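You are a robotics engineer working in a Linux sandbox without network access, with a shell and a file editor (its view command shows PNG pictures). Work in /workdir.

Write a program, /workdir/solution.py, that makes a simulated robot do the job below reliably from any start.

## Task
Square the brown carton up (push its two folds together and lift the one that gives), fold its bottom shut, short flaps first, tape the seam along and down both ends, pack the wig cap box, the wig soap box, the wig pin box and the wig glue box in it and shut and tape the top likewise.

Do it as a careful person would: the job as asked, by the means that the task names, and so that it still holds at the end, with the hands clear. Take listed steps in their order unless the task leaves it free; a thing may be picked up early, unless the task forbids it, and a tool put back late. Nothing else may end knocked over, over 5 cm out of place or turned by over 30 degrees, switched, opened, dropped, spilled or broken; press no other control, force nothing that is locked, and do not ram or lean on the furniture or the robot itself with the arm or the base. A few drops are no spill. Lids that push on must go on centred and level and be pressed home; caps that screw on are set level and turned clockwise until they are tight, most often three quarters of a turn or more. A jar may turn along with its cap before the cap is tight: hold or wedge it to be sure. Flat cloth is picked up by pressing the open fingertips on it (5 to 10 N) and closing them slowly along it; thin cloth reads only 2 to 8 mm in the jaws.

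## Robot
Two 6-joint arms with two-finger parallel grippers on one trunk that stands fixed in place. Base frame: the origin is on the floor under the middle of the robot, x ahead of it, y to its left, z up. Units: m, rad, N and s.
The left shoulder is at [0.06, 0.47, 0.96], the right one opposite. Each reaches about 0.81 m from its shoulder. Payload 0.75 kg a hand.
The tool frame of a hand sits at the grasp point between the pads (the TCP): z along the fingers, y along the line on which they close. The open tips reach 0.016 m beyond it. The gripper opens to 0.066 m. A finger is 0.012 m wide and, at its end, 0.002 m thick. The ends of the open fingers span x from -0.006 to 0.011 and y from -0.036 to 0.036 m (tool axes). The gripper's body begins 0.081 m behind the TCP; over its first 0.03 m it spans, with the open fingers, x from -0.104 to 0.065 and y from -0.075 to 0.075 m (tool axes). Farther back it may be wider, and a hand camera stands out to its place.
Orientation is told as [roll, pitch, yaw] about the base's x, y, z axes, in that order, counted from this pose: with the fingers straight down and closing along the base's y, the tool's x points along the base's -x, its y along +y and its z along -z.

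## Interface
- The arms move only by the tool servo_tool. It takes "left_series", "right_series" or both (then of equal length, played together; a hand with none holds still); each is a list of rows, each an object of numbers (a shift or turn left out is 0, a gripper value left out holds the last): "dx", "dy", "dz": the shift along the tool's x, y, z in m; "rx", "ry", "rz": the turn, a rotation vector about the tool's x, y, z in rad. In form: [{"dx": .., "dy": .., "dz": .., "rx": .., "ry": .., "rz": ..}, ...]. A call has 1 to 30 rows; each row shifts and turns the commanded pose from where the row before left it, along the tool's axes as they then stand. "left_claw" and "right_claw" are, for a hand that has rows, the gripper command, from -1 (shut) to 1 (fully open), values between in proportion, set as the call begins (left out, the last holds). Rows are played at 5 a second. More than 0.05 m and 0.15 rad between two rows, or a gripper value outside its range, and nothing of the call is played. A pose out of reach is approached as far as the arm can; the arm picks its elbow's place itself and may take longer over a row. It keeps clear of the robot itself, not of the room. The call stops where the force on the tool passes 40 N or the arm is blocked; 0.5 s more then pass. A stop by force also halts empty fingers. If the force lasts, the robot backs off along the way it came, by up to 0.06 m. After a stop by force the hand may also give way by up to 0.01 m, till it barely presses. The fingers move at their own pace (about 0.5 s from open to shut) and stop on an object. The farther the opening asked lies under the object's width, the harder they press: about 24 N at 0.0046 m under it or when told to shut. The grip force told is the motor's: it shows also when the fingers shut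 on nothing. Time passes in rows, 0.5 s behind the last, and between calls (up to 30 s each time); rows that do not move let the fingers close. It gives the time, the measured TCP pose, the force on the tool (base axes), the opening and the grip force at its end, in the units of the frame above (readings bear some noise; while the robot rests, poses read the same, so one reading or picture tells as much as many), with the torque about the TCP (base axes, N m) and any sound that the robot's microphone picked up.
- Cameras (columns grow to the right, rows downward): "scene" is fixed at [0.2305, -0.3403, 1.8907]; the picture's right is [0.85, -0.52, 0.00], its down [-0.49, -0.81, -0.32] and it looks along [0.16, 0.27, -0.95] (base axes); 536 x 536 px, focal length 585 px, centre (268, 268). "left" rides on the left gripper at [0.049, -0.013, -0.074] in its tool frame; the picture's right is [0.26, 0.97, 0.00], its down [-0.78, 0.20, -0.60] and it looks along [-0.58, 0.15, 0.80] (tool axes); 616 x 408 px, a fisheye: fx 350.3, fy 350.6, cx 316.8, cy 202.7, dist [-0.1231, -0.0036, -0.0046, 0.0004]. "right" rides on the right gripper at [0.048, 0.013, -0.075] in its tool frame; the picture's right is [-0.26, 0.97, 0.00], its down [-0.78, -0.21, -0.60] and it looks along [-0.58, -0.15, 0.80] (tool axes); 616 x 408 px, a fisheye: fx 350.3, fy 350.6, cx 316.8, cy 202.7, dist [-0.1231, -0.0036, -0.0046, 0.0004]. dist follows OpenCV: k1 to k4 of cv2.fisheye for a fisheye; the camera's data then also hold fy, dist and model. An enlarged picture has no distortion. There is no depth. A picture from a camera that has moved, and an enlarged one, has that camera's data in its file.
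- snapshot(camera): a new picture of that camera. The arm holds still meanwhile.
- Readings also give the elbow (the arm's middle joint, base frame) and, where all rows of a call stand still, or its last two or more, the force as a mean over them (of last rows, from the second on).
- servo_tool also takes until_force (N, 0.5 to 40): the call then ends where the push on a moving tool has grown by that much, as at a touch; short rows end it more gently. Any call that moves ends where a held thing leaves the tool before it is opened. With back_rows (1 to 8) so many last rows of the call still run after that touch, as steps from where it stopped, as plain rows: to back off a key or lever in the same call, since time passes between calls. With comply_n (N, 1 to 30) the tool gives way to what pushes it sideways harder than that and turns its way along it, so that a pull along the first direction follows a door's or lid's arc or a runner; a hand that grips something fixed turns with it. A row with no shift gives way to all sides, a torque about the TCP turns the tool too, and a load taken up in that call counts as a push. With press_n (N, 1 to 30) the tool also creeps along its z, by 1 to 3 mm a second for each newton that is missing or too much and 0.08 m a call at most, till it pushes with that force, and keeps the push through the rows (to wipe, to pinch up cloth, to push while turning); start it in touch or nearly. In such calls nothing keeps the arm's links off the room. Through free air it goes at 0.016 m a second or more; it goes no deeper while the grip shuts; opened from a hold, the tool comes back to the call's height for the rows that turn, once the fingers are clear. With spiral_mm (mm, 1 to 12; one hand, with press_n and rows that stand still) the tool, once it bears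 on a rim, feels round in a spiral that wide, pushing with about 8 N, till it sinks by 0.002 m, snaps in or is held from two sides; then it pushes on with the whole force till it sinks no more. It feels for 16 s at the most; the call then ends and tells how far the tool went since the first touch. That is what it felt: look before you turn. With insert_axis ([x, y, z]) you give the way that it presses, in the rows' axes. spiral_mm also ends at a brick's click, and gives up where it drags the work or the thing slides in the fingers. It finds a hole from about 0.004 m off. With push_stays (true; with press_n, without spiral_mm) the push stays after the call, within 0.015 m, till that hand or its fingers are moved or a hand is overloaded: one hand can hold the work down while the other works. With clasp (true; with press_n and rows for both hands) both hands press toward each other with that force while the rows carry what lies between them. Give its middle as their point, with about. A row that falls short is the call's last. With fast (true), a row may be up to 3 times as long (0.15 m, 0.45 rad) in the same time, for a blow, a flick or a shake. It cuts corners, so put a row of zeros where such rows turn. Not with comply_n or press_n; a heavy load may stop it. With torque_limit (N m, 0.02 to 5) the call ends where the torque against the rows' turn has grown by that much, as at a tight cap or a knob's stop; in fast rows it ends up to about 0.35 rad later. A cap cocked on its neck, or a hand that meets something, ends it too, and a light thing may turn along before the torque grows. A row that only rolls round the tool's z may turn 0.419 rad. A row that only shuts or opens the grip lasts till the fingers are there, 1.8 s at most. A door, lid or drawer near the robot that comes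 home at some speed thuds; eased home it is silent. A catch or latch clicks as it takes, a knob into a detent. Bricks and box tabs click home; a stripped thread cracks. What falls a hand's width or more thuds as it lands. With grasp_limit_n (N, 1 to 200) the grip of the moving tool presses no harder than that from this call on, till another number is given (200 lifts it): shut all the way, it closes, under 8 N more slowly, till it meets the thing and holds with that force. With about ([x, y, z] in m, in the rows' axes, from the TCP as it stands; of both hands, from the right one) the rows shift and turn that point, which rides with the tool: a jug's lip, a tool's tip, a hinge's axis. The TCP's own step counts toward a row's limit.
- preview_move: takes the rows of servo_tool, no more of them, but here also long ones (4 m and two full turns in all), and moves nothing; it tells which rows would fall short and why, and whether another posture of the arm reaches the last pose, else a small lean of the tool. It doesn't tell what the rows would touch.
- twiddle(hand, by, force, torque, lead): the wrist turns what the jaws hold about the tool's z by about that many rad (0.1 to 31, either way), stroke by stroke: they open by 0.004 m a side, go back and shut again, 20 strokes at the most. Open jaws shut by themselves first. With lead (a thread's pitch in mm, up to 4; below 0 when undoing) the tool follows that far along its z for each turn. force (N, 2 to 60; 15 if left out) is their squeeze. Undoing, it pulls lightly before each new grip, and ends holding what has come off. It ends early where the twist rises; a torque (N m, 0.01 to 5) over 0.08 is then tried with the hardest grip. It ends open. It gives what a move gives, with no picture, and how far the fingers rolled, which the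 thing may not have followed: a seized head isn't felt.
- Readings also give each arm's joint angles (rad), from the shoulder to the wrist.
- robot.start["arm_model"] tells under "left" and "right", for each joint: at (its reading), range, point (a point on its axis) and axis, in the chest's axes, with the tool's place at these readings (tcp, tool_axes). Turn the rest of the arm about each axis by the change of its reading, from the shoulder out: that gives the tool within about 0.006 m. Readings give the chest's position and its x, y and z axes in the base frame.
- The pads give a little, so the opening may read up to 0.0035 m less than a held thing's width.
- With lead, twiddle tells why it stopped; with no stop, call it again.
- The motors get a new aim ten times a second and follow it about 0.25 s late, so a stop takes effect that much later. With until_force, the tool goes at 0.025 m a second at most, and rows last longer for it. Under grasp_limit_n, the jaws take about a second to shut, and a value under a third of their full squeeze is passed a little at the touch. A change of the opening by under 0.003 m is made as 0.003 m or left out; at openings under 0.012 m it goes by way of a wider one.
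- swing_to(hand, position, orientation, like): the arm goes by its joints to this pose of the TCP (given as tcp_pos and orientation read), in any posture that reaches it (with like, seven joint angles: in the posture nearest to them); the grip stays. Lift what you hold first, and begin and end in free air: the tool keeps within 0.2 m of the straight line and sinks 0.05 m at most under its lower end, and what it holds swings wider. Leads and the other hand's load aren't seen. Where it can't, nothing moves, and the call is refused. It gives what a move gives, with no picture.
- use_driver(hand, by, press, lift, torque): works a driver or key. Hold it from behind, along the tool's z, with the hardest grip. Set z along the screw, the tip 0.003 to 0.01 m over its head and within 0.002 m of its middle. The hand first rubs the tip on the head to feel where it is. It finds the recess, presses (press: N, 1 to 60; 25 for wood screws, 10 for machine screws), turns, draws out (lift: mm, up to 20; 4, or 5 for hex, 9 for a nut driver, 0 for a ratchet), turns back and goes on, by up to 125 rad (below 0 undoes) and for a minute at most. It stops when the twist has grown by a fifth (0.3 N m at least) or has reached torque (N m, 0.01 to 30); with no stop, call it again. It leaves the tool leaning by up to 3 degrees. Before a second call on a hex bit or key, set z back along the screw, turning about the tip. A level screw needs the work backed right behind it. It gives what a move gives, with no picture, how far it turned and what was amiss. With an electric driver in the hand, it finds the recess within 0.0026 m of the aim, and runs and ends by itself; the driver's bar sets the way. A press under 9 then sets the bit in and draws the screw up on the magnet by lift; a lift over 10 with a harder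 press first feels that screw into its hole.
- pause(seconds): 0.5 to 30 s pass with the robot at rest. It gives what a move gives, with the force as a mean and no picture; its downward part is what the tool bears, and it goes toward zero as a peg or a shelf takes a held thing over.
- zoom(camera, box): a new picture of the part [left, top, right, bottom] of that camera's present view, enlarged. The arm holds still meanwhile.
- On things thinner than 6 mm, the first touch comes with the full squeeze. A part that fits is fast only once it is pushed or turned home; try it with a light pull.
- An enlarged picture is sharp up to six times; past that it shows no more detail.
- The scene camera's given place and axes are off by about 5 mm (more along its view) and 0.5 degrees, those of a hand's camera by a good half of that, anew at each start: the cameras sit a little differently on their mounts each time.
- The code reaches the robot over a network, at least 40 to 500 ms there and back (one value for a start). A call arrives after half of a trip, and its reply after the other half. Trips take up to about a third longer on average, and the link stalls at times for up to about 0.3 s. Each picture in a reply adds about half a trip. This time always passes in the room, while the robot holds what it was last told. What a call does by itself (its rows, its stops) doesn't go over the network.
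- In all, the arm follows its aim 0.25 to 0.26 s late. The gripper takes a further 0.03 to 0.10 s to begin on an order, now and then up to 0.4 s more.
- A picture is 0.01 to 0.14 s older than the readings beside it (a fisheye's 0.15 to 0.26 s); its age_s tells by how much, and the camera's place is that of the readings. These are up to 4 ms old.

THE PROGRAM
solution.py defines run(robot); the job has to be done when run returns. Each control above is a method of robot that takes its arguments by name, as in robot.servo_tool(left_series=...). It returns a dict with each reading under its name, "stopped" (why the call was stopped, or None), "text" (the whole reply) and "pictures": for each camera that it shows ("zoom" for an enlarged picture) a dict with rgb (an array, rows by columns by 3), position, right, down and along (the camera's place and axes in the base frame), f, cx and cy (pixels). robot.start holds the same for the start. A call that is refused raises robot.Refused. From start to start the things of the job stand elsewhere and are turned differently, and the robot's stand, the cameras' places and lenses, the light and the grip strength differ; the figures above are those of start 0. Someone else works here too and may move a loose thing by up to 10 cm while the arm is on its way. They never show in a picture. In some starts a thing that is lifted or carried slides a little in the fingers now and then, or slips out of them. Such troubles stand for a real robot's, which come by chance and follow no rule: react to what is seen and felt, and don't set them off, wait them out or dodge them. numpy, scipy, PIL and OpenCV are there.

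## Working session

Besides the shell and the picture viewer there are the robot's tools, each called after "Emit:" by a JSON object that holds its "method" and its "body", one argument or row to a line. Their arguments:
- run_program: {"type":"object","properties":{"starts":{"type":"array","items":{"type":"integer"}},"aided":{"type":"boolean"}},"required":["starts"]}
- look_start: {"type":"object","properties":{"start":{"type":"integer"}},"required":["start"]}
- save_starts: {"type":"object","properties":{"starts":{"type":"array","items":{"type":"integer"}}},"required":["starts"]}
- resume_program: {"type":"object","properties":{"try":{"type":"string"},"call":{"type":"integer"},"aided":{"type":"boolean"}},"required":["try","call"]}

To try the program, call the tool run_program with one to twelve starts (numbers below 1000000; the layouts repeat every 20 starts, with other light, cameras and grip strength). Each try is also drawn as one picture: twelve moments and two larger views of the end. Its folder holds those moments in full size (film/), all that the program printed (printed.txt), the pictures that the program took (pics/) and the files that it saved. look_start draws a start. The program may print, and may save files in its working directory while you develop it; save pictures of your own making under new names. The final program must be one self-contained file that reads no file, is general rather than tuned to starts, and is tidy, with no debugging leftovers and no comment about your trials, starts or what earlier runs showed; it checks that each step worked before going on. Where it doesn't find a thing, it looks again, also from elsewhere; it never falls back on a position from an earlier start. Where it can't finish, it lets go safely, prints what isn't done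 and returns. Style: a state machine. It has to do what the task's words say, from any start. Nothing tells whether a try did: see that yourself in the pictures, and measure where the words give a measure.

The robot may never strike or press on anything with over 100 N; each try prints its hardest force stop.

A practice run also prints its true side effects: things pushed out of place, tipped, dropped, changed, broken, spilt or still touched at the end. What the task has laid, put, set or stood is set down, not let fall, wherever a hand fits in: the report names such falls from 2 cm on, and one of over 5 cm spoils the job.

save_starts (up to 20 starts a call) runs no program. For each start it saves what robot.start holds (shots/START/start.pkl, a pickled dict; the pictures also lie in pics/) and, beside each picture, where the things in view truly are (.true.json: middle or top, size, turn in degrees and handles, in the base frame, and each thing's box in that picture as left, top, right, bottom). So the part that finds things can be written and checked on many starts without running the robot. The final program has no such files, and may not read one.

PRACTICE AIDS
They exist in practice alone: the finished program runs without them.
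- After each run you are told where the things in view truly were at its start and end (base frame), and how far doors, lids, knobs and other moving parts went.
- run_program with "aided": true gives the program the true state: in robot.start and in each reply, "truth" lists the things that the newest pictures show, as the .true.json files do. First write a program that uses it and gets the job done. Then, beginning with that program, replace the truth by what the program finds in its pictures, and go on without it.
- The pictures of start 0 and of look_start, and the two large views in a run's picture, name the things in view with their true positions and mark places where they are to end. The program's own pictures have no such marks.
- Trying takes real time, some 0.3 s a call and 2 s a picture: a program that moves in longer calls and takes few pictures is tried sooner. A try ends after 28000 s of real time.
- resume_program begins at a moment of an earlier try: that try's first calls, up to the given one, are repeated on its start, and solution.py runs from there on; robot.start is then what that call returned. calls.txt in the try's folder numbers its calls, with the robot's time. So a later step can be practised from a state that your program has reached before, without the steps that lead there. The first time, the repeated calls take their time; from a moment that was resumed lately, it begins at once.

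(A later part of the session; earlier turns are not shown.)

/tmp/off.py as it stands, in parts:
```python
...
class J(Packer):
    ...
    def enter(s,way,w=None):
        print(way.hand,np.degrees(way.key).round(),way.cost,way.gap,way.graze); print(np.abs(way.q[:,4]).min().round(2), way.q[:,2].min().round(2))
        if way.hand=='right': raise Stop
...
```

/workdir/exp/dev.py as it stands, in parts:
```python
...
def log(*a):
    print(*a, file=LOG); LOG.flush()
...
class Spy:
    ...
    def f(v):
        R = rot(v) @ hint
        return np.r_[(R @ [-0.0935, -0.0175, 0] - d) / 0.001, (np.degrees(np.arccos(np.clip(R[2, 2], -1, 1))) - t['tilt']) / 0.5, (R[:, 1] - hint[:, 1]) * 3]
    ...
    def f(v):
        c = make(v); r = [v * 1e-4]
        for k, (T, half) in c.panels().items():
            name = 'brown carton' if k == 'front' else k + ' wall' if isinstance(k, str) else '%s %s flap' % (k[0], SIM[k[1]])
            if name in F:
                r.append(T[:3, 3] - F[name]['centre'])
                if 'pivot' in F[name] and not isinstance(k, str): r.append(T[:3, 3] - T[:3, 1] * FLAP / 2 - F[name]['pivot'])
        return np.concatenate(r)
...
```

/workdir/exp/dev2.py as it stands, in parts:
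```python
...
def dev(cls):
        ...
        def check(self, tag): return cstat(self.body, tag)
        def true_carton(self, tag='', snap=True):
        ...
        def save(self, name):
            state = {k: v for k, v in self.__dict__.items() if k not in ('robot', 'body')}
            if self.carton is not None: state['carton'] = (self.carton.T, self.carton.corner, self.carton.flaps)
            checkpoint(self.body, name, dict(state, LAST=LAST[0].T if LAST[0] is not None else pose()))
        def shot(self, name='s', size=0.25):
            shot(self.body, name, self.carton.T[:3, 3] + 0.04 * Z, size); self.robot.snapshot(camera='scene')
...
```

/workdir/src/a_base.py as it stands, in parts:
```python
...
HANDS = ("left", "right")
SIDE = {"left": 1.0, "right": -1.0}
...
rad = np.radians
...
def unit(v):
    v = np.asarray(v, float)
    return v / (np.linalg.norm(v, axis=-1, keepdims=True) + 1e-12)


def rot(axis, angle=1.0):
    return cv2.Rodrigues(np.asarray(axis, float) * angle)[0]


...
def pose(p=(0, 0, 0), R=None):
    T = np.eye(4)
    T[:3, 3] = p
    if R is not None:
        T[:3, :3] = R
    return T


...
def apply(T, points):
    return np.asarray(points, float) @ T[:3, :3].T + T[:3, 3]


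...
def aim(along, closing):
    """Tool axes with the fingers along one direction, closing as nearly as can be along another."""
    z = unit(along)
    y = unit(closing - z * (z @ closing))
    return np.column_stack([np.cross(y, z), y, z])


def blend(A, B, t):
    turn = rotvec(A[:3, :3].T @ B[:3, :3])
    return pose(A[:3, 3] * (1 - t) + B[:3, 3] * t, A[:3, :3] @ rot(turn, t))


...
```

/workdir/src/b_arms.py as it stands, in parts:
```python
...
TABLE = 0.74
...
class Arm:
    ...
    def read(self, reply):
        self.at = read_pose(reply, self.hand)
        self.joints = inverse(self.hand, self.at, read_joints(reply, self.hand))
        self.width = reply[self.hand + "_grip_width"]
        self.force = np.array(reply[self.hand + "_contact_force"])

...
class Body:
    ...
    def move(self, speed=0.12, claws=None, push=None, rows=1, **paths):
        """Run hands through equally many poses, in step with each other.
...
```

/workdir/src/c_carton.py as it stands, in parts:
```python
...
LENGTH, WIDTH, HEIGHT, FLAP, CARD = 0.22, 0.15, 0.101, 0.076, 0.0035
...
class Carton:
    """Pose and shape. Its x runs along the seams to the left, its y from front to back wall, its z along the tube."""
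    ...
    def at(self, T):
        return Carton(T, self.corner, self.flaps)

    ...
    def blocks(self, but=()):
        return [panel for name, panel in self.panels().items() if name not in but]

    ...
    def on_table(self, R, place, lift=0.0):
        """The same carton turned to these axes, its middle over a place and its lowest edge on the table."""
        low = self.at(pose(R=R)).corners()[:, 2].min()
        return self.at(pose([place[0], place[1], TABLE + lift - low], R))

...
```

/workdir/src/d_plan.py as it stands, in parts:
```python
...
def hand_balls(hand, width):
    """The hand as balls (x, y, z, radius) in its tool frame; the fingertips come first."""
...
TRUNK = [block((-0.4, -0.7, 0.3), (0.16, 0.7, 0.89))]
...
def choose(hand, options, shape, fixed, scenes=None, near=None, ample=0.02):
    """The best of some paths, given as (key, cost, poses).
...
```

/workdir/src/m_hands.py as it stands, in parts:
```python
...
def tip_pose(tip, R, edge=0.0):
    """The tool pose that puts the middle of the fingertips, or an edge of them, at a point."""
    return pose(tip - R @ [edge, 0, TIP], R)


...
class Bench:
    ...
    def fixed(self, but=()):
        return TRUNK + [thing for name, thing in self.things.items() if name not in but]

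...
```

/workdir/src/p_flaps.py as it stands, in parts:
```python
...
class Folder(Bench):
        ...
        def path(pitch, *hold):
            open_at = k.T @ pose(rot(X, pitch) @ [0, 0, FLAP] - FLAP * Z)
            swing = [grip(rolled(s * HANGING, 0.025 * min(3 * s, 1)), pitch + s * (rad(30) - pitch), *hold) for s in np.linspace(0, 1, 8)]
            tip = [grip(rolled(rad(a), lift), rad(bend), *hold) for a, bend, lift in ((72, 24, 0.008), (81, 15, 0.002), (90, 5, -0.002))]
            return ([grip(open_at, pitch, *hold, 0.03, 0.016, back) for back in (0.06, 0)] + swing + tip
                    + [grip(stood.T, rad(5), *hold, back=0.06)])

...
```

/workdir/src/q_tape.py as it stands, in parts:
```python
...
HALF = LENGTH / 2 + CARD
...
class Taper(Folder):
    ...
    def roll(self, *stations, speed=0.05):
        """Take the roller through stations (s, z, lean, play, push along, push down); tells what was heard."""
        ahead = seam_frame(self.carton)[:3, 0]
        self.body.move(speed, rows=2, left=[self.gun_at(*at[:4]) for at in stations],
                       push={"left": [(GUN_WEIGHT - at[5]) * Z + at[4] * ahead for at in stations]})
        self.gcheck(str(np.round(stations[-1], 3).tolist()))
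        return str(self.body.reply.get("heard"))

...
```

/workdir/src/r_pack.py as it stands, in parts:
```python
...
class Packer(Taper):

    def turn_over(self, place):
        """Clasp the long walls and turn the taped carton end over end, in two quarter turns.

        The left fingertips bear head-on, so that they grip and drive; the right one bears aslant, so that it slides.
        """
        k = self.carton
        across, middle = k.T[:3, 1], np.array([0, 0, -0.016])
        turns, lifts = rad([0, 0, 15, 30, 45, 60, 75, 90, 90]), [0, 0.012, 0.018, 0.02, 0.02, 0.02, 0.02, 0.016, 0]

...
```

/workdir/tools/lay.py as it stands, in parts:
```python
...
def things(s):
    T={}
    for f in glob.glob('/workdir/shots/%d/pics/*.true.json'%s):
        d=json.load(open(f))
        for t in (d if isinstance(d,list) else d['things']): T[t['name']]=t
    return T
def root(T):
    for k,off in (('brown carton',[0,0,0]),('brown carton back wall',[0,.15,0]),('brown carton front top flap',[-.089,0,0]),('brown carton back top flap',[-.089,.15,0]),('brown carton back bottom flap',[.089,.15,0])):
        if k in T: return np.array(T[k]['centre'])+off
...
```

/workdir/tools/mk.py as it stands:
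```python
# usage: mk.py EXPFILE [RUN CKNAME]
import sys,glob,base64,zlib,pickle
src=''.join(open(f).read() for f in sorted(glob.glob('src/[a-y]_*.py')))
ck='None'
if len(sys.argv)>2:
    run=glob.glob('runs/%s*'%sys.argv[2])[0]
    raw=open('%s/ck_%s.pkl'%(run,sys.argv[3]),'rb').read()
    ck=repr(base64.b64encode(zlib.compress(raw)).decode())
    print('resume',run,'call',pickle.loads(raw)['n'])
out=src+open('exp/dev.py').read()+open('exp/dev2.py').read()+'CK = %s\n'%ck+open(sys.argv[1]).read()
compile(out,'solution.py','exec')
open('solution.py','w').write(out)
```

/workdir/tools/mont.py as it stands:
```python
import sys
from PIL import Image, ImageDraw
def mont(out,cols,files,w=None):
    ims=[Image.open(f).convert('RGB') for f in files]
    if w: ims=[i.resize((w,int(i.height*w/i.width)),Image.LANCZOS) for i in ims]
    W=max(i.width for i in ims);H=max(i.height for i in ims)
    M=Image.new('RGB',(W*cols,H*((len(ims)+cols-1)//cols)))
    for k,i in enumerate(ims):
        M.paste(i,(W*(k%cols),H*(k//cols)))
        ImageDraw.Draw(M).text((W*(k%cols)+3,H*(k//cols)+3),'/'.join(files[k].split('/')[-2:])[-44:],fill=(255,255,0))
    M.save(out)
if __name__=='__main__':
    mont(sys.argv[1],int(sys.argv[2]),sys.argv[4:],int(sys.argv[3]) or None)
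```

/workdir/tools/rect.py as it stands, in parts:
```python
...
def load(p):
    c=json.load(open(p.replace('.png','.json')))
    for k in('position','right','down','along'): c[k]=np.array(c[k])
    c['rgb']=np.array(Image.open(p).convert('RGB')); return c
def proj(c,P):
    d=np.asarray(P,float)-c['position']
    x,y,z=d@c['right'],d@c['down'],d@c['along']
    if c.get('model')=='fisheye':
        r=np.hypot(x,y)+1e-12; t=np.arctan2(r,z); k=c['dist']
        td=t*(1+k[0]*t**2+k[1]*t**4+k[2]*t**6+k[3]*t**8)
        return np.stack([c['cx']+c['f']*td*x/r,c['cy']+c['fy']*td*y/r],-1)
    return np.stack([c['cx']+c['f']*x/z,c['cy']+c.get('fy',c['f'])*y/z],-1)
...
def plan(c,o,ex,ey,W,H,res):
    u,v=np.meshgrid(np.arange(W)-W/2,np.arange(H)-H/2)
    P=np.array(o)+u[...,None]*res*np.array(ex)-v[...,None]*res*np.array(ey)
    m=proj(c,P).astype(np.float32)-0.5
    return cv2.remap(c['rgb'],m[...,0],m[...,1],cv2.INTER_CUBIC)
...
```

```bash
cd /workdir && cat tools/lay.py; cat > /tmp/off2.py <<'E'
import glob,sys
exec(''.join(open(f).read() for f in sorted(glob.glob('/workdir/src/[a-y]_*.py'))))
np.set_printoptions(precision=2,suppress=True,linewidth=200)
def test(x,y,az,hand,slant=8):
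    k=Carton(pose(),flaps=[0]*4+[np.pi/2]*4).on_table(rot(Z,rad(az)),[x,y])
    across, middle = k.T[:3, 1], np.array([0, 0, -0.016])
    turns, lifts = rad([0, 0, 15, 30, 45, 60, 75, 90, 90]), [0, 0.012, 0.018, 0.02, 0.02, 0.02, 0.02, 0.016, 0]
    def turned(angle, lift): return k.on_table(k.T[:3, :3] @ rot(Y, angle), k.T[:2, 3], lift)
    def stages(sense):
        first, second = ([(turned(sense * (begun + turn), lift), sense * turn, out) for turn, lift, out in
                          zip(np.r_[0, turns, turns[-1]], [0] + lifts + [0], [0.025] + [0] * len(turns) + [0.025])] for begun in (0, np.pi / 2))
        return first + [(second[0][0], sense * turn, 0.025) for turn in rad([60, 30])] + second
    def contact(state, hand, R, out):
        edge = 0.005 * np.sign(-SIDE[hand] * across @ R[:, 0])
        return tip_pose(apply(state.T, middle + SIDE[hand] * (WIDTH / 2 + CARD + out) * Y), R, edge)
    def driver(turn, slant, begin):
        fingers = -SIDE[hand]*across * np.cos(slant) - Z * np.sin(slant)
        return rot(across, turn - begin) @ aim(fingers, np.cross(Z, fingers))
    best=[]
    for sense in (1,-1):
        stops=stages(sense)
        options=[((sense,b),0,[contact(s,hand,driver(t,rad(slant),rad(sense*b)),o) for s,t,o in stops]) for b in (45,60,75,90)]
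        best.append(choose(hand,options,hand_balls(hand,0.052),TRUNK))
    return min(best,key=lambda w:w.cost)
for hand in HANDS:
  for az in (15,25,35,42):
    print(hand,az)
    for x in (.37,.41,.45):
        print('   x',x,*['%5.1f(%3.0f)'%(w.cost,w.gap*1000) for w in (test(x,y,az,hand) for y in (.06,.10,.14,.18))])
E
python3 /tmp/off2.py
```

```text
import json,glob,pickle,numpy as np
def things(s):
    T={}
    for f in glob.glob('/workdir/shots/%d/pics/*.true.json'%s):
        d=json.load(open(f))
        for t in (d if isinstance(d,list) else d['things']): T[t['name']]=t
    return T
def root(T):
    for k,off in (('brown carton',[0,0,0]),('brown carton back wall',[0,.15,0]),('brown carton front top flap',[-.089,0,0]),('brown carton back top flap',[-.089,.15,0]),('brown carton back bottom flap',[.089,.15,0])):
        if k in T: return np.array(T[k]['centre'])+off
if __name__=='__main__':
  for s in range(20):
    T=things(s); c=root(T)
    g=T.get('red tape gun'); bx=[T[k] for k in T if k.startswith('wig')]
    print(s, c[:2].round(3), 'gun',(np.array(g['centre'])-c)[:2].round(3),g['yaw'], ' '.join('%s(%d,%d,%d)'%(b['name'][4],*((np.array(b['centre'])-c)[:2]*1000),int(b['yaw'])) for b in sorted(bx,key=lambda b:b['centre'][0])), [(k,((np.array(T[k]['centre'])-c)[:2]*1000).round().tolist(),T[k]['yaw']) for k in T if 'carton' not in k and 'wig' not in k and 'gun' not in k and 'packing' not in k])
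left 15
   x 0.37   0.5( 21)   0.8( 21)   0.9( 21)   0.7( 21)
   x 0.41   0.2( 21)   0.3( 21)   0.4( 21)   0.4( 21)
   x 0.45   0.2( 21)   0.2( 21)   0.2( 21)   0.2( 21)
left 25
   x 0.37   2.3( 12)   2.8( 12)   3.2( 12)   3.0( 12)
   x 0.41   0.4( 21)   0.9( 21)   1.1( 21)   1.1( 21)
   x 0.45   0.1( 21)   0.3( 21)   0.4( 21)   0.5( 21)
left 35
   x 0.37  14.1( -4)  64.1(-35) 121.7( -4) 120.5( -4)
   x 0.41   2.5( 12)   3.5( 12)   4.3(  9)   4.2(  9)
   x 0.45   0.2( 21)   0.6( 21)   1.1( 21)   1.4( 21)
left 42
   x 0.37  62.7(-35) 174.4(-35) 185.4(-35) 192.4(-35)
   x 0.41   6.1(  5)   6.9(  5) 110.9(  5) 113.0(  5)
   x 0.45   0.8( 15)   0.9( 17)   1.6( 17)   2.5( 17)
right 15
   x 0.37   1.4( 21)   1.9( 21)   2.7( 21) 108.4(  9)
   x 0.41   2.3( 21)   3.5( 14) 110.1(  9) 123.1(  9)
   x 0.45 106.5(  9) 114.7(  9) 128.1(  9) 171.9( 14)
right 25
   x 0.37   2.8( 21) 107.5(  9) 118.2(  9) 138.2(  9)
   x 0.41 112.6(  9) 123.8(  9) 146.8(  9) 177.3(  9)
   x 0.45 136.2(  9) 172.8( 14) 184.8(  9) 206.6(  9)
right 35
   x 0.37 122.6(  9) 140.6(  9) 174.3(  9) 195.1(  9)
   x 0.41 172.7( 14) 182.3(  9) 201.9(  9) 260.7(-23)
   x 0.45 197.9(  9) 222.6( -2) 318.9(-45) 507.8(-90)
right 42
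   x 0.37 173.3( 14) 186.3(  9) 207.5(  9) 293.0(-36)
   x 0.41 200.0(  9) 234.1( -9) 354.3(-55) 572.6(-102)
   x 0.45 318.0(-44) 472.6(-83) 699.8(-123) 989.3(-162)
```

```bash
cd /workdir
python3 tools/lay.py | cut -c1-220; cat tools/rect.py; python3 tools/mont.py /tmp/m.png 5 380 $(for s in $(seq 0 19); do ls shots/$s/pics/*scene.png; done)
```

```text
0 [0.5   0.165] gun [0.001 0.246] 3.0 c(-108,-441,-79) s(-25,-421,-78) p(55,-402,-76) g(125,-387,-75) []
import json,numpy as np,cv2
from PIL import Image
def load(p):
    c=json.load(open(p.replace('.png','.json')))
    for k in('position','right','down','along'): c[k]=np.array(c[k])
    c['rgb']=np.array(Image.open(p).convert('RGB')); return c
def proj(c,P):
    d=np.asarray(P,float)-c['position']
    x,y,z=d@c['right'],d@c['down'],d@c['along']
    if c.get('model')=='fisheye':
        r=np.hypot(x,y)+1e-12; t=np.arctan2(r,z); k=c['dist']
        td=t*(1+k[0]*t**2+k[1]*t**4+k[2]*t**6+k[3]*t**8)
        return np.stack([c['cx']+c['f']*td*x/r,c['cy']+c['fy']*td*y/r],-1)
    return np.stack([c['cx']+c['f']*x/z,c['cy']+c.get('fy',c['f'])*y/z],-1)
def ray(c,u,v):
    x,y=(u-c['cx'])/c['f'],(v-c['cy'])/c.get('fy',c['f'])
    if c.get('model')=='fisheye':
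        td=np.hypot(x,y);t=td;k=c['dist']
        for _ in range(30): t=td/(1+k[0]*t**2+k[1]*t**4+k[2]*t**6+k[3]*t**8)
        d=np.sin(t)*(x*c['right']+y*c['down'])/max(td,1e-9)+np.cos(t)*c['along']
    else: d=x*c['right']+y*c['down']+c['along']
    return d/np.linalg.norm(d)
def hit(c,u,v,z):
    d=ray(c,u,v); return c['position']+d*(z-c['position'][2])/d[2]
def plan(c,o,ex,ey,W,H,res):
    u,v=np.meshgrid(np.arange(W)-W/2,np.arange(H)-H/2)
    P=np.array(o)+u[...,None]*res*np.array(ex)-v[...,None]*res*np.array(ey)
    m=proj(c,P).astype(np.float32)-0.5
    return cv2.remap(c['rgb'],m[...,0],m[...,1],cv2.INTER_CUBIC)
def grid(im,res,step=0.01):
    H,W=im.shape[:2]; o=im.copy()
    for k in range(-60,61):
        x=int(round(W/2+k*step/res)); y=int(round(H/2-k*step/res))
        col=(255,255,255) if k%5 else (0,255,255)
        cv2.line(o,(x,0),(x,H),col,1); cv2.line(o,(0,y),(W,y),col,1)
    o=cv2.addWeighted(o,0.25,im,0.75,0)
    for k in range(-60,61,5):
        x=int(round(W/2+k*step/res)); y=int(round(H/2-k*step/res))
        cv2.putText(o,str(int(round(k*step*1000))),(x+2,12),0,0.4,(0,0,255)); cv2.putText(o,str(int(round(k*step*1000))),(2,y-2),0,0.4,(0,0,255))
    return oTraceback (most recent call last):
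  File "/workdir/tools/lay.py", line 15, in <module>
    print(s, c[:2].round(3), 'gun',(np.array(g['centre'])-c)[:2].round(3),g['yaw'], ' '.join('%s(%d,%d,%d)'%(b['name'][4],*((np.array(b['centre'])-c)[:2]*1000),int(b['yaw'])) for b in sorted(bx,key=lambda b:b['centre'][0])), [(k,((np.array(T[k]['centre'])-c)[:2]*1000).round().tolist(),T[k]['yaw']) for k in T if 'carton' not in k and 'wig' not in k and 'gun' not in k and 'packing' not in k])
                                             ~^^^^^^^^^^
TypeError: 'NoneType' object is not subscriptable
```

View /tmp/m.png

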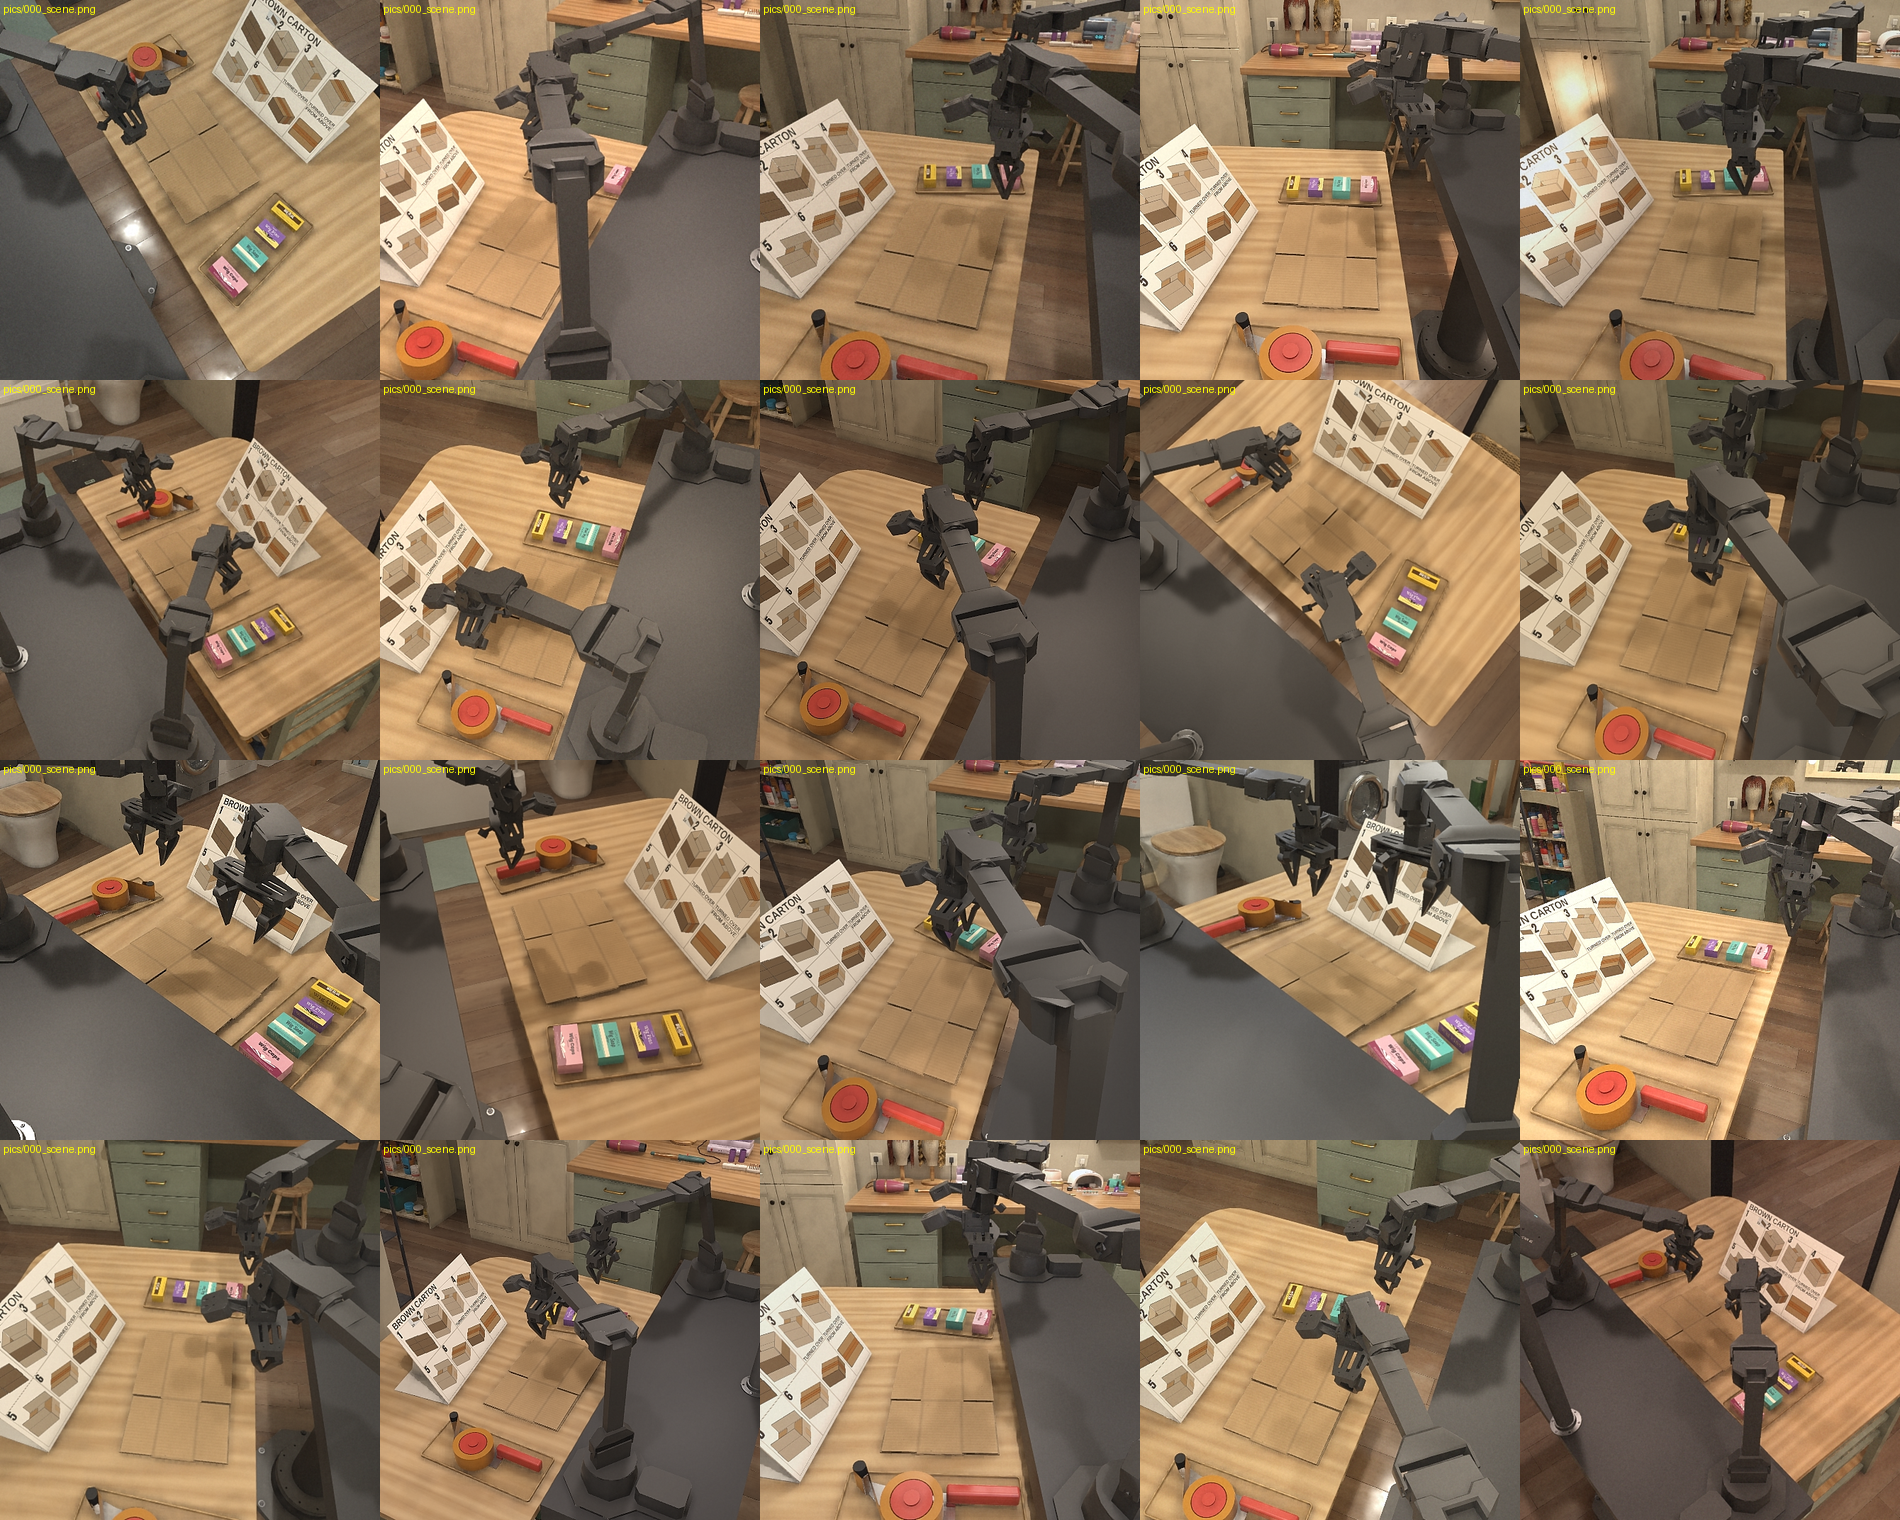

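```bash
cd /workdir && cat > /tmp/leaf.py <<'E'
import sys; sys.path.insert(0,'/workdir/tools')
from rect import *; from lay import *
ims=[]
for s in range(20):
    c=load('/workdir/shots/%d/pics/000_scene.png'%s); T=things(s); r=root(T)
    res=0.002; im=plan(c,[0.55,0.1,0.74],[0,-1,0],[1,0,0],450,330,res)
    hsv=cv2.cvtColor(im,cv2.COLOR_RGB2HSV)
    m=((hsv[...,1]<70)&(hsv[...,2]>120)).astype(np.uint8)
    m[200:]=0
    m=cv2.morphologyEx(m,cv2.MORPH_OPEN,np.ones((2,2),np.uint8))
    n,lab,st,_=cv2.connectedComponentsWithStats(m)
    b=1+np.argmax(st[1:,4]); v,u=np.nonzero(lab==b)
    P=np.c_[0.55-(v-165)*res,0.1-(u-225)*res]
    h=cv2.convexHull(P.astype(np.float32))[:,0]
    e=[(a,b) for a,b in zip(h,np.roll(h,-1,0))]
    ap=cv2.approxPolyDP(h,0.008,True)[:,0]
    e=[(a,b) for a,b in zip(ap,np.roll(ap,-1,0)) if abs(a[1]-b[1])>0.15 and abs(a[0]-b[0])<0.6*abs(a[1]-b[1])]
    a,b=min(e,key=lambda e:e[0][0]+e[1][0]) if e else (np.zeros(2),)*2
    print(s,r[:2].round(3),'cam',c['position'].round(2),'edge',a.round(3),b.round(3),'rel',((a+b)/2-r[:2]).round(3),'len %.3f'%np.linalg.norm(a-b))
    im=im.copy()
    for p in (a,b): cv2.circle(im,(int(225-(p[1]-0.1)/res),int(165-(p[0]-0.55)/res)),3,(255,0,0),-1)
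    cv2.putText(im,str(s),(5,20),0,0.7,(0,255,0),2); ims.append(im)
Image.fromarray(np.vstack([np.hstack(ims[i:i+4]) for i in range(0,20,4)])).save('/tmp/m.png')
E
python3 /tmp/leaf.py
```

```text
0 [0.5   0.165] cam [ 0.23 -0.34  1.89] edge [0.696 0.29 ] [ 0.77  -0.124] rel [ 0.233 -0.082] len 0.421
1 [0.35  0.165] cam [-0.11  0.9   1.63] edge [0.532 0.306] [ 0.6   -0.108] rel [ 0.216 -0.066] len 0.420
2 [0.5   0.065] cam [0.31 0.62 1.35] edge [0.74  0.188] [ 0.696 -0.23 ] rel [ 0.218 -0.086] len 0.420
3 [0.5   0.265] cam [0.45 0.89 1.36] edge [0.782 0.452] [0.718 0.036] rel [ 0.25  -0.021] len 0.421
4 [0.45  0.215] cam [0.34 0.8  1.37] edge [0.726 0.364] [ 0.65  -0.048] rel [ 0.238 -0.057] len 0.419
5 [0.45  0.165] cam [-0.16 -0.91  2.17] edge [0.712 0.33 ] [ 0.7   -0.024] rel [ 0.256 -0.012] len 0.354
6 [0.35  0.265] cam [0.07 0.81 1.92] edge [0.604 0.454] [0.584 0.036] rel [ 0.244 -0.02 ] len 0.418
7 [0.45  0.165] cam [0.03 0.77 1.78] edge [0.686 0.294] [ 0.764 -0.126] rel [ 0.275 -0.081] len 0.427
8 [0.45  0.215] cam [ 0.12 -0.2   2.1 ] edge [0.658 0.356] [ 0.712 -0.058] rel [ 0.235 -0.066] len 0.418
9 [0.4   0.165] cam [0.22 0.57 1.54] edge [0.636 0.308] [ 0.658 -0.112] rel [ 0.247 -0.067] len 0.421
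10 [0.34  0.193] cam [-0.21 -0.4   1.5 ] edge [0. 0.] [0. 0.] rel [-0.34  -0.193] len 0.000
11 [0.5   0.215] cam [ 0.21 -0.77  1.71] edge [0.71  0.342] [ 0.764 -0.072] rel [ 0.237 -0.08 ] len 0.418
12 [0.4   0.165] cam [0.16 0.61 1.48] edge [0.64 0.29] [ 0.622 -0.124] rel [ 0.231 -0.082] len 0.414
13 [0.348 0.165] cam [-0.24 -0.55  1.39] edge [0.58  0.358] [ 0.548 -0.06 ] rel [ 0.216 -0.016] len 0.419
14 [0.5   0.115] cam [0.22 0.71 1.34] edge [0.764 0.296] [ 0.714 -0.122] rel [ 0.239 -0.028] len 0.421
15 [0.5   0.115] cam [0.43 0.53 1.55] edge [0.79  0.244] [ 0.708 -0.168] rel [ 0.249 -0.077] len 0.420
16 [0.4   0.215] cam [-0.19  1.19  1.9 ] edge [0.616 0.35 ] [ 0.658 -0.076] rel [ 0.237 -0.078] len 0.428
17 [0.35  0.165] cam [0.33 0.76 1.38] edge [0.632 0.35 ] [ 0.572 -0.068] rel [ 0.252 -0.024] len 0.422
18 [0.5   0.115] cam [0.17 0.66 1.84] edge [0.736 0.248] [ 0.712 -0.172] rel [ 0.224 -0.077] len 0.421
19 [0.35  0.165] cam [-0.36 -0.84  2.14] edge [0.588 0.292] [ 0.628 -0.124] rel [ 0.258 -0.081] len 0.418
```

View /tmp/m.png

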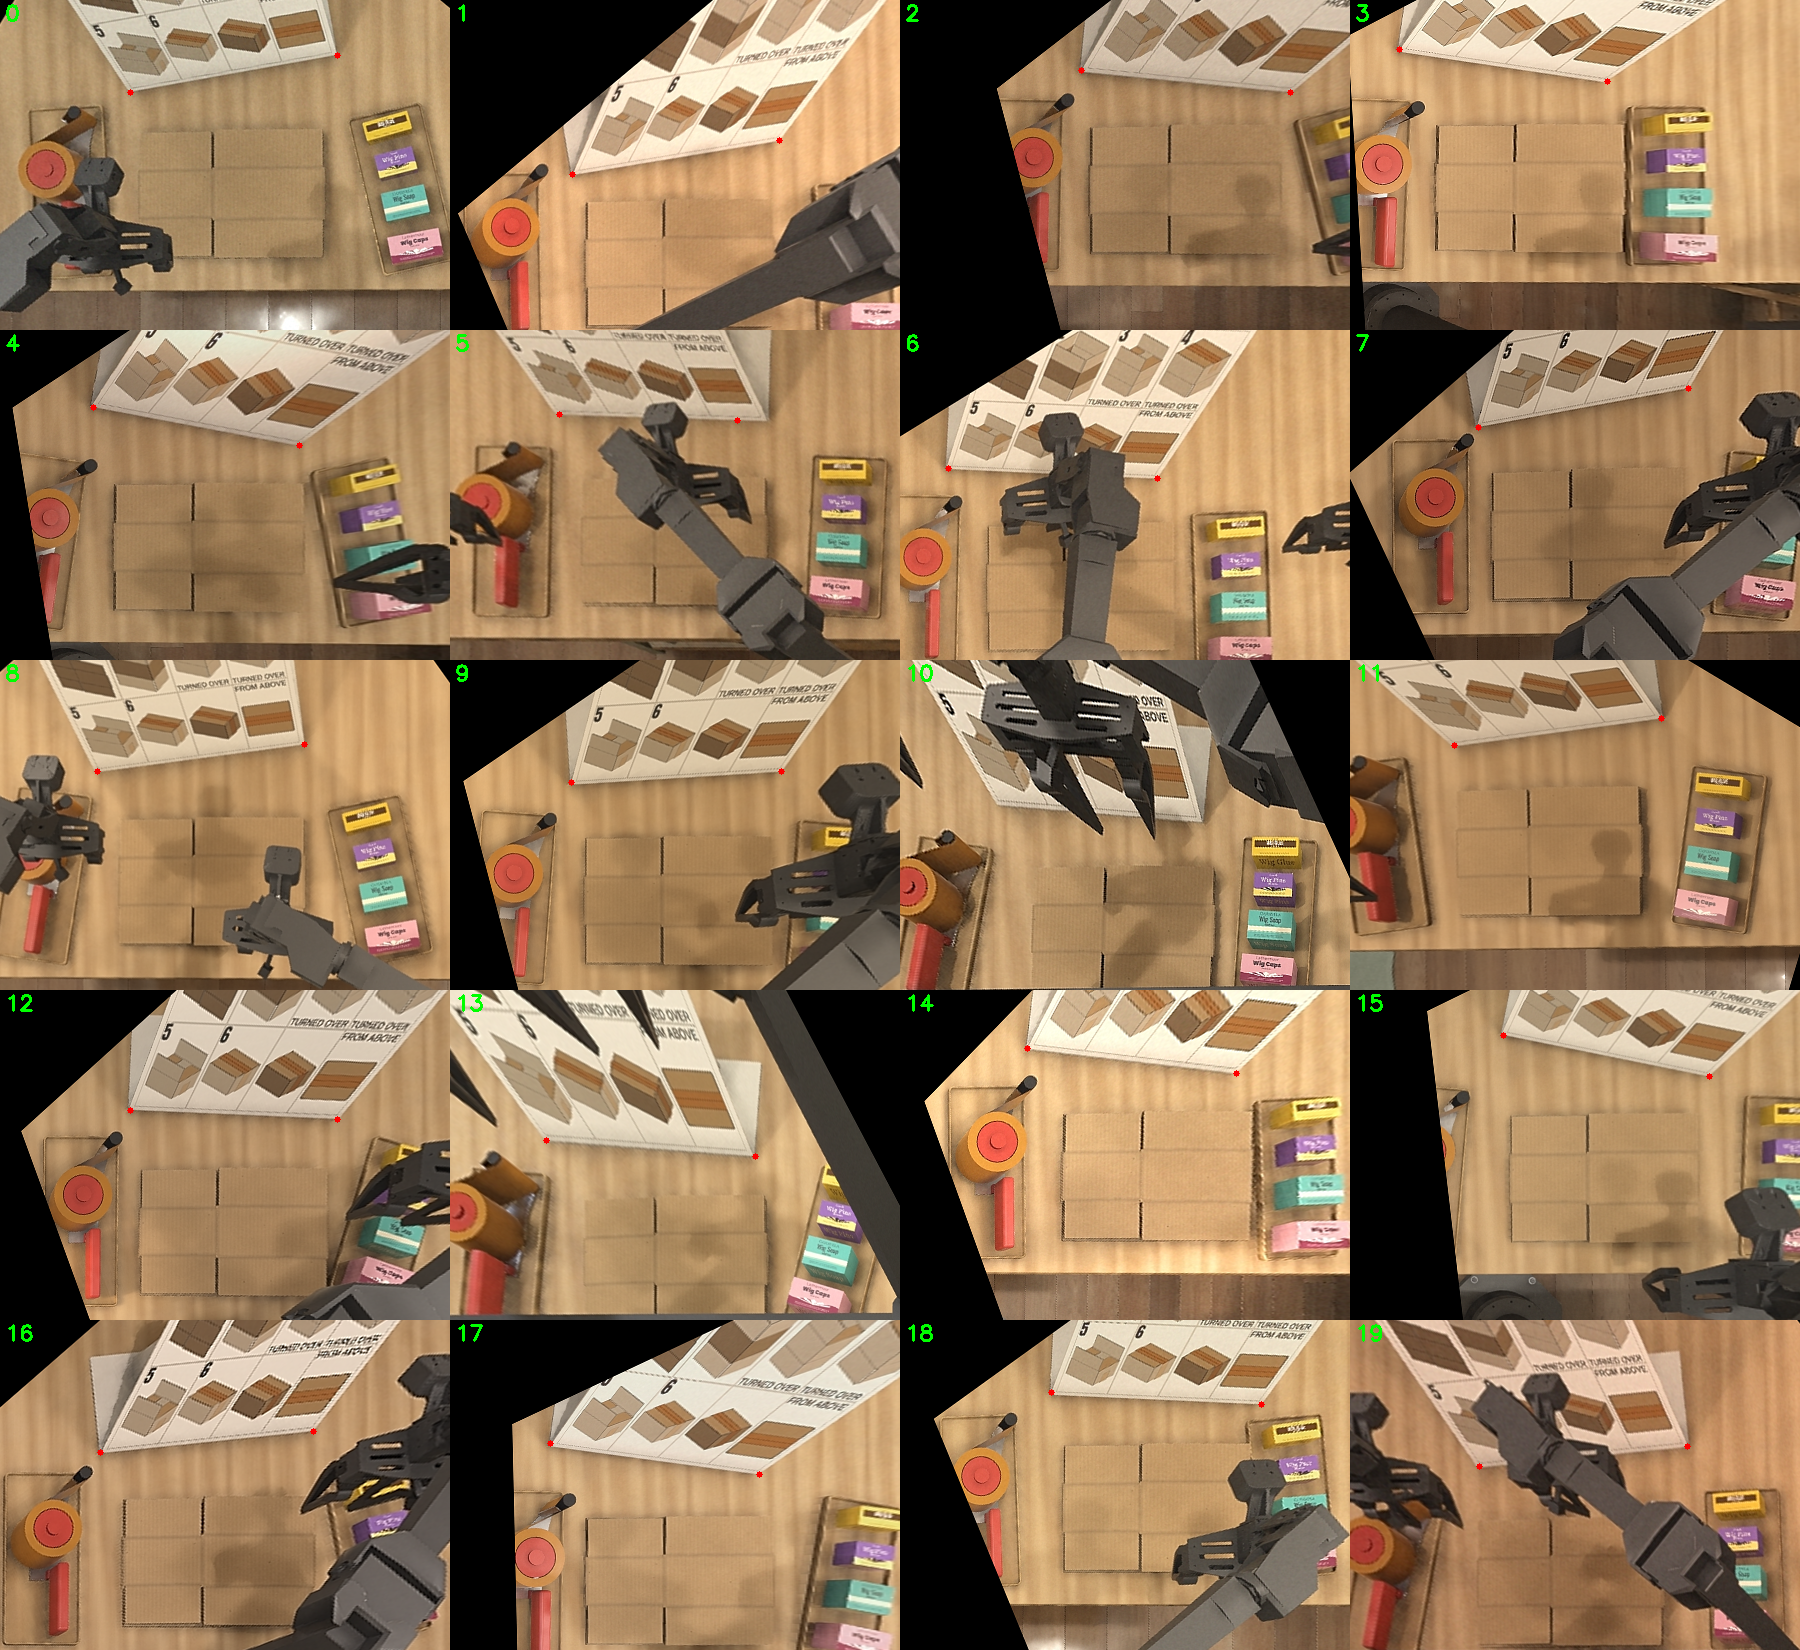

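```bash
cd /workdir && cat > /tmp/leaf2.py <<'E'
import sys; sys.path.insert(0,'/workdir/tools')
from rect import *
from scipy.optimize import least_squares
E={0:([0.696,0.29],[0.77,-0.124]),2:([0.74,0.188],[0.696,-0.23]),9:([0.636,0.308],[0.658,-0.112]),11:([0.71,0.342],[0.764,-0.072]),16:([0.616,0.35],[0.658,-0.076]),19:([0.588,0.292],[0.628,-0.124]),1:([0.532,0.306],[0.6,-0.108])}
ims=[]
for s,(a,b) in E.items():
    c=load('/workdir/shots/%d/pics/000_scene.png'%s); a=np.r_[a,.74]; b=np.r_[b,.74]
    hsv=cv2.cvtColor(c['rgb'],cv2.COLOR_RGB2HSV); m=((hsv[...,1]<70)&(hsv[...,2]>120)).astype(np.uint8)
    u=(a-b)/np.linalg.norm(a-b); n=np.cross(u,[0,0,1])
    im=c['rgb'].copy()
    for lean,col in ((20,(255,0,0)),(30,(0,200,0)),(40,(0,0,255))):
        up=n*np.sin(np.radians(lean))+np.array([0,0,np.cos(np.radians(lean))])
        P=proj(c,[a,b,b+0.297*up,a+0.297*up]); cv2.polylines(im,[P.astype(np.int32)],True,col,1)
    ims.append(im)
Image.fromarray(np.vstack([np.hstack(ims[:3]),np.hstack(ims[3:6])])).save('/tmp/m.png')
E
python3 /tmp/leaf2.py
```

```text
(no output)
```

View /tmp/m.png

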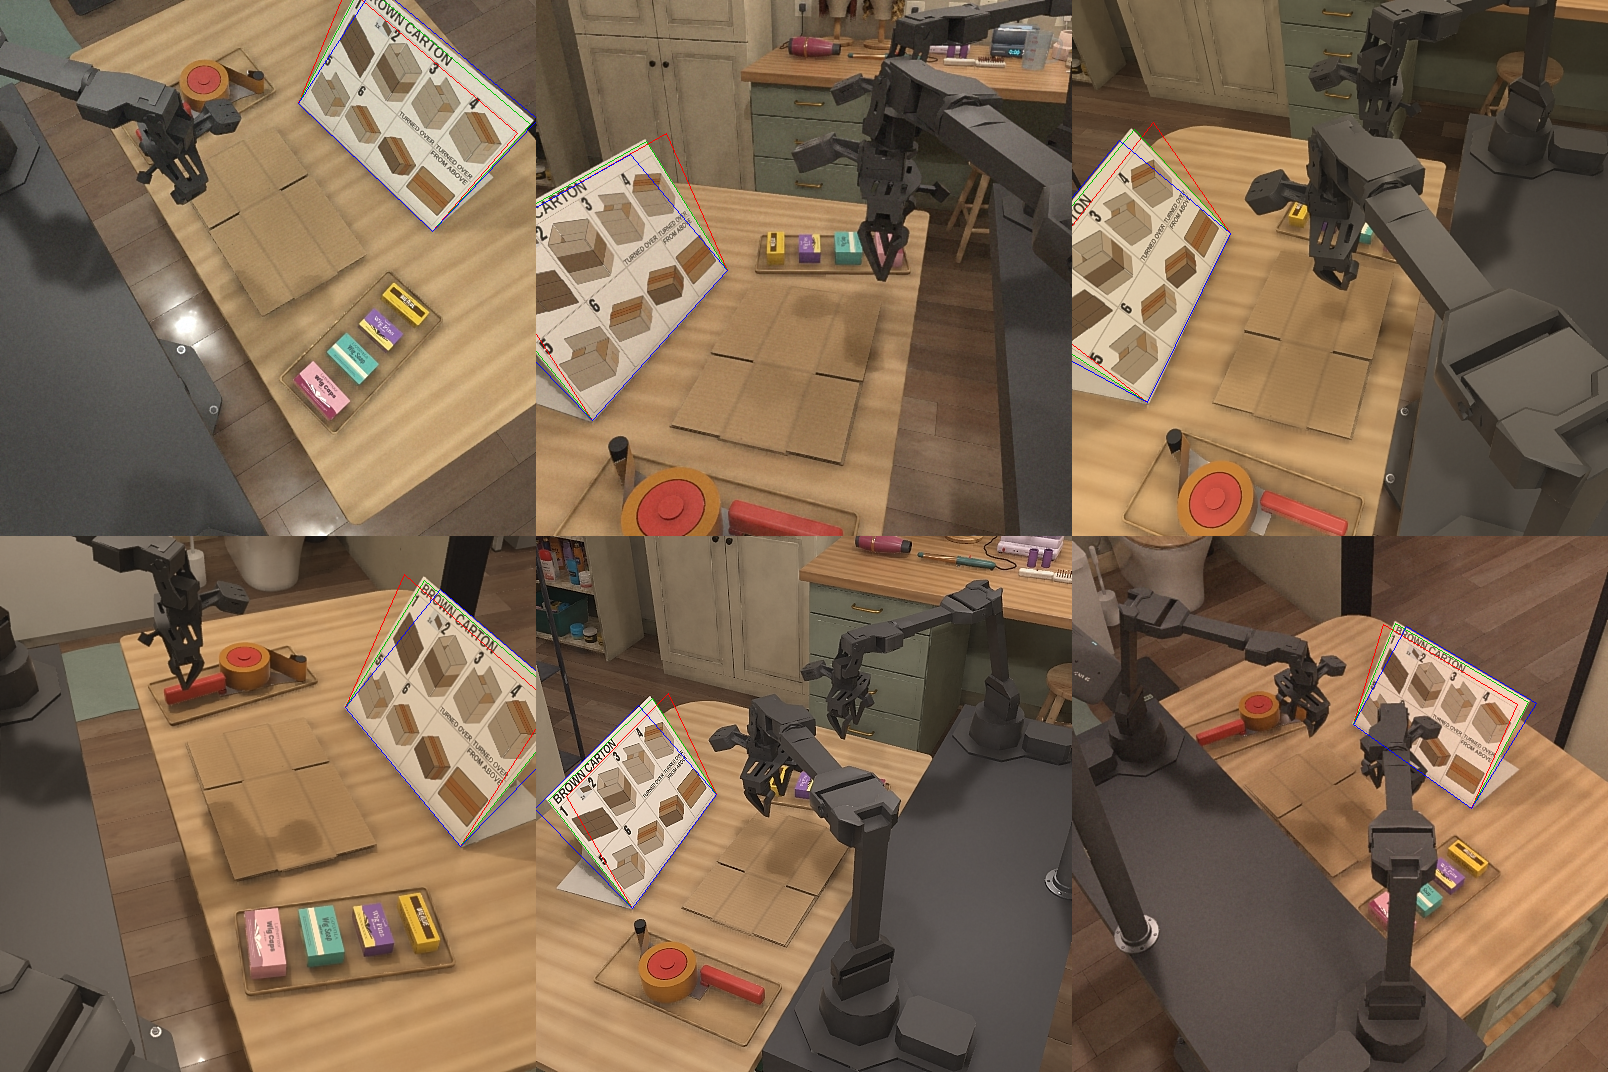

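```bash
cd /workdir
python3 - <<'E'
s=open('src/r_pack.py').read()
s=s.replace('''    def turn_over(self''','''    def shift_carton(self, place, heading):
        """Take the standing carton by two opposite corners, each between the open fingers of a hand, and slide it to a place."""
        k = self.carton
        goal = pose([place[0], place[1], k.T[2, 3]], rot(Z, heading))
        stops = [(k, 0.03)] + [(k.at(blend(k.T, goal, share)), 0) for share in np.linspace(0, 1, 5)] + [(k.at(goal), 0.03)]
        height = np.clip(TABLE + 0.075 - k.T[2, 3], -0.02, 0.025)
        scene = [([], state.blocks()) for state, _ in stops]

        def contact(hand, state, out, slant, spin):
            inward = -SIDE[hand] * unit(X + Y)
            corner = SIDE[hand] * np.array([HALF, WIDTH / 2 + CARD, 0]) + height * Z
            fingers = inward * np.cos(slant) - Z * np.sin(slant)
            R = aim(fingers, np.cross(Z, fingers)) @ rot(Z, spin)
            return state.T @ tip_pose(corner + (0.028 - out) * inward, R, 0.005 * np.sign(inward @ R[:, 0]))

        ways = {}
        for hand in HANDS:
            options = [((slant, spin), ((slant - 40) / 20) ** 2, [contact(hand, *stop, rad(slant), rad(spin)) for stop in stops])
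                       for slant in (30, 40, 50) for spin in (0, 180)]
            ways[hand] = choose(hand, options, hand_balls(hand, 0.06), self.fixed(), lambda key: scene, self.body[hand].joints)
        for way in ways.values():
            self.enter(way, 0.06)
        squeeze = [unit((b[:3, 3] - a[:3, 3]) * [1, 1, 0]) * 3.0 for a, b in zip(ways["left"].path, ways["right"].path)]
        self.body.move(0.05, push={hand: SIDE[hand] * squeeze[1] for hand in HANDS}, **{hand: way.path[1] for hand, way in ways.items()})
        self.check("clasped")
        self.body.move(0.08, push={hand: SIDE[hand] * np.array(squeeze[2:-1]) for hand in HANDS}, **{hand: way.path[2:-1] for hand, way in ways.items()})
        self.check("slid")
        self.body.move(0.08, push={hand: 0 * Z for hand in HANDS}, **{hand: way.path[-1] for hand, way in ways.items()})
        self.carton = k.at(goal)

    def turn_over(self''')
open('src/r_pack.py','w').write(s)
E
cat > exp/u1.py <<'E'
def run(robot):
    j = dev(Packer)(robot); b = j.body; r = j.robot
    k = j.true_carton('start')
    j.shift_carton([0.43, 0.13], rad(30))
    k = j.true_carton('shifted'); j.save('shifted')
    j.turn_over(k.T[:3, 3])
    log(j.carton.T, np.degrees(j.carton.flaps))
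    j.true_carton('end'); j.shot()
    j.save('upright')
E
python3 tools/mk.py exp/u1.py 064 back
```

```text
resume runs/064_start9 call 144
```

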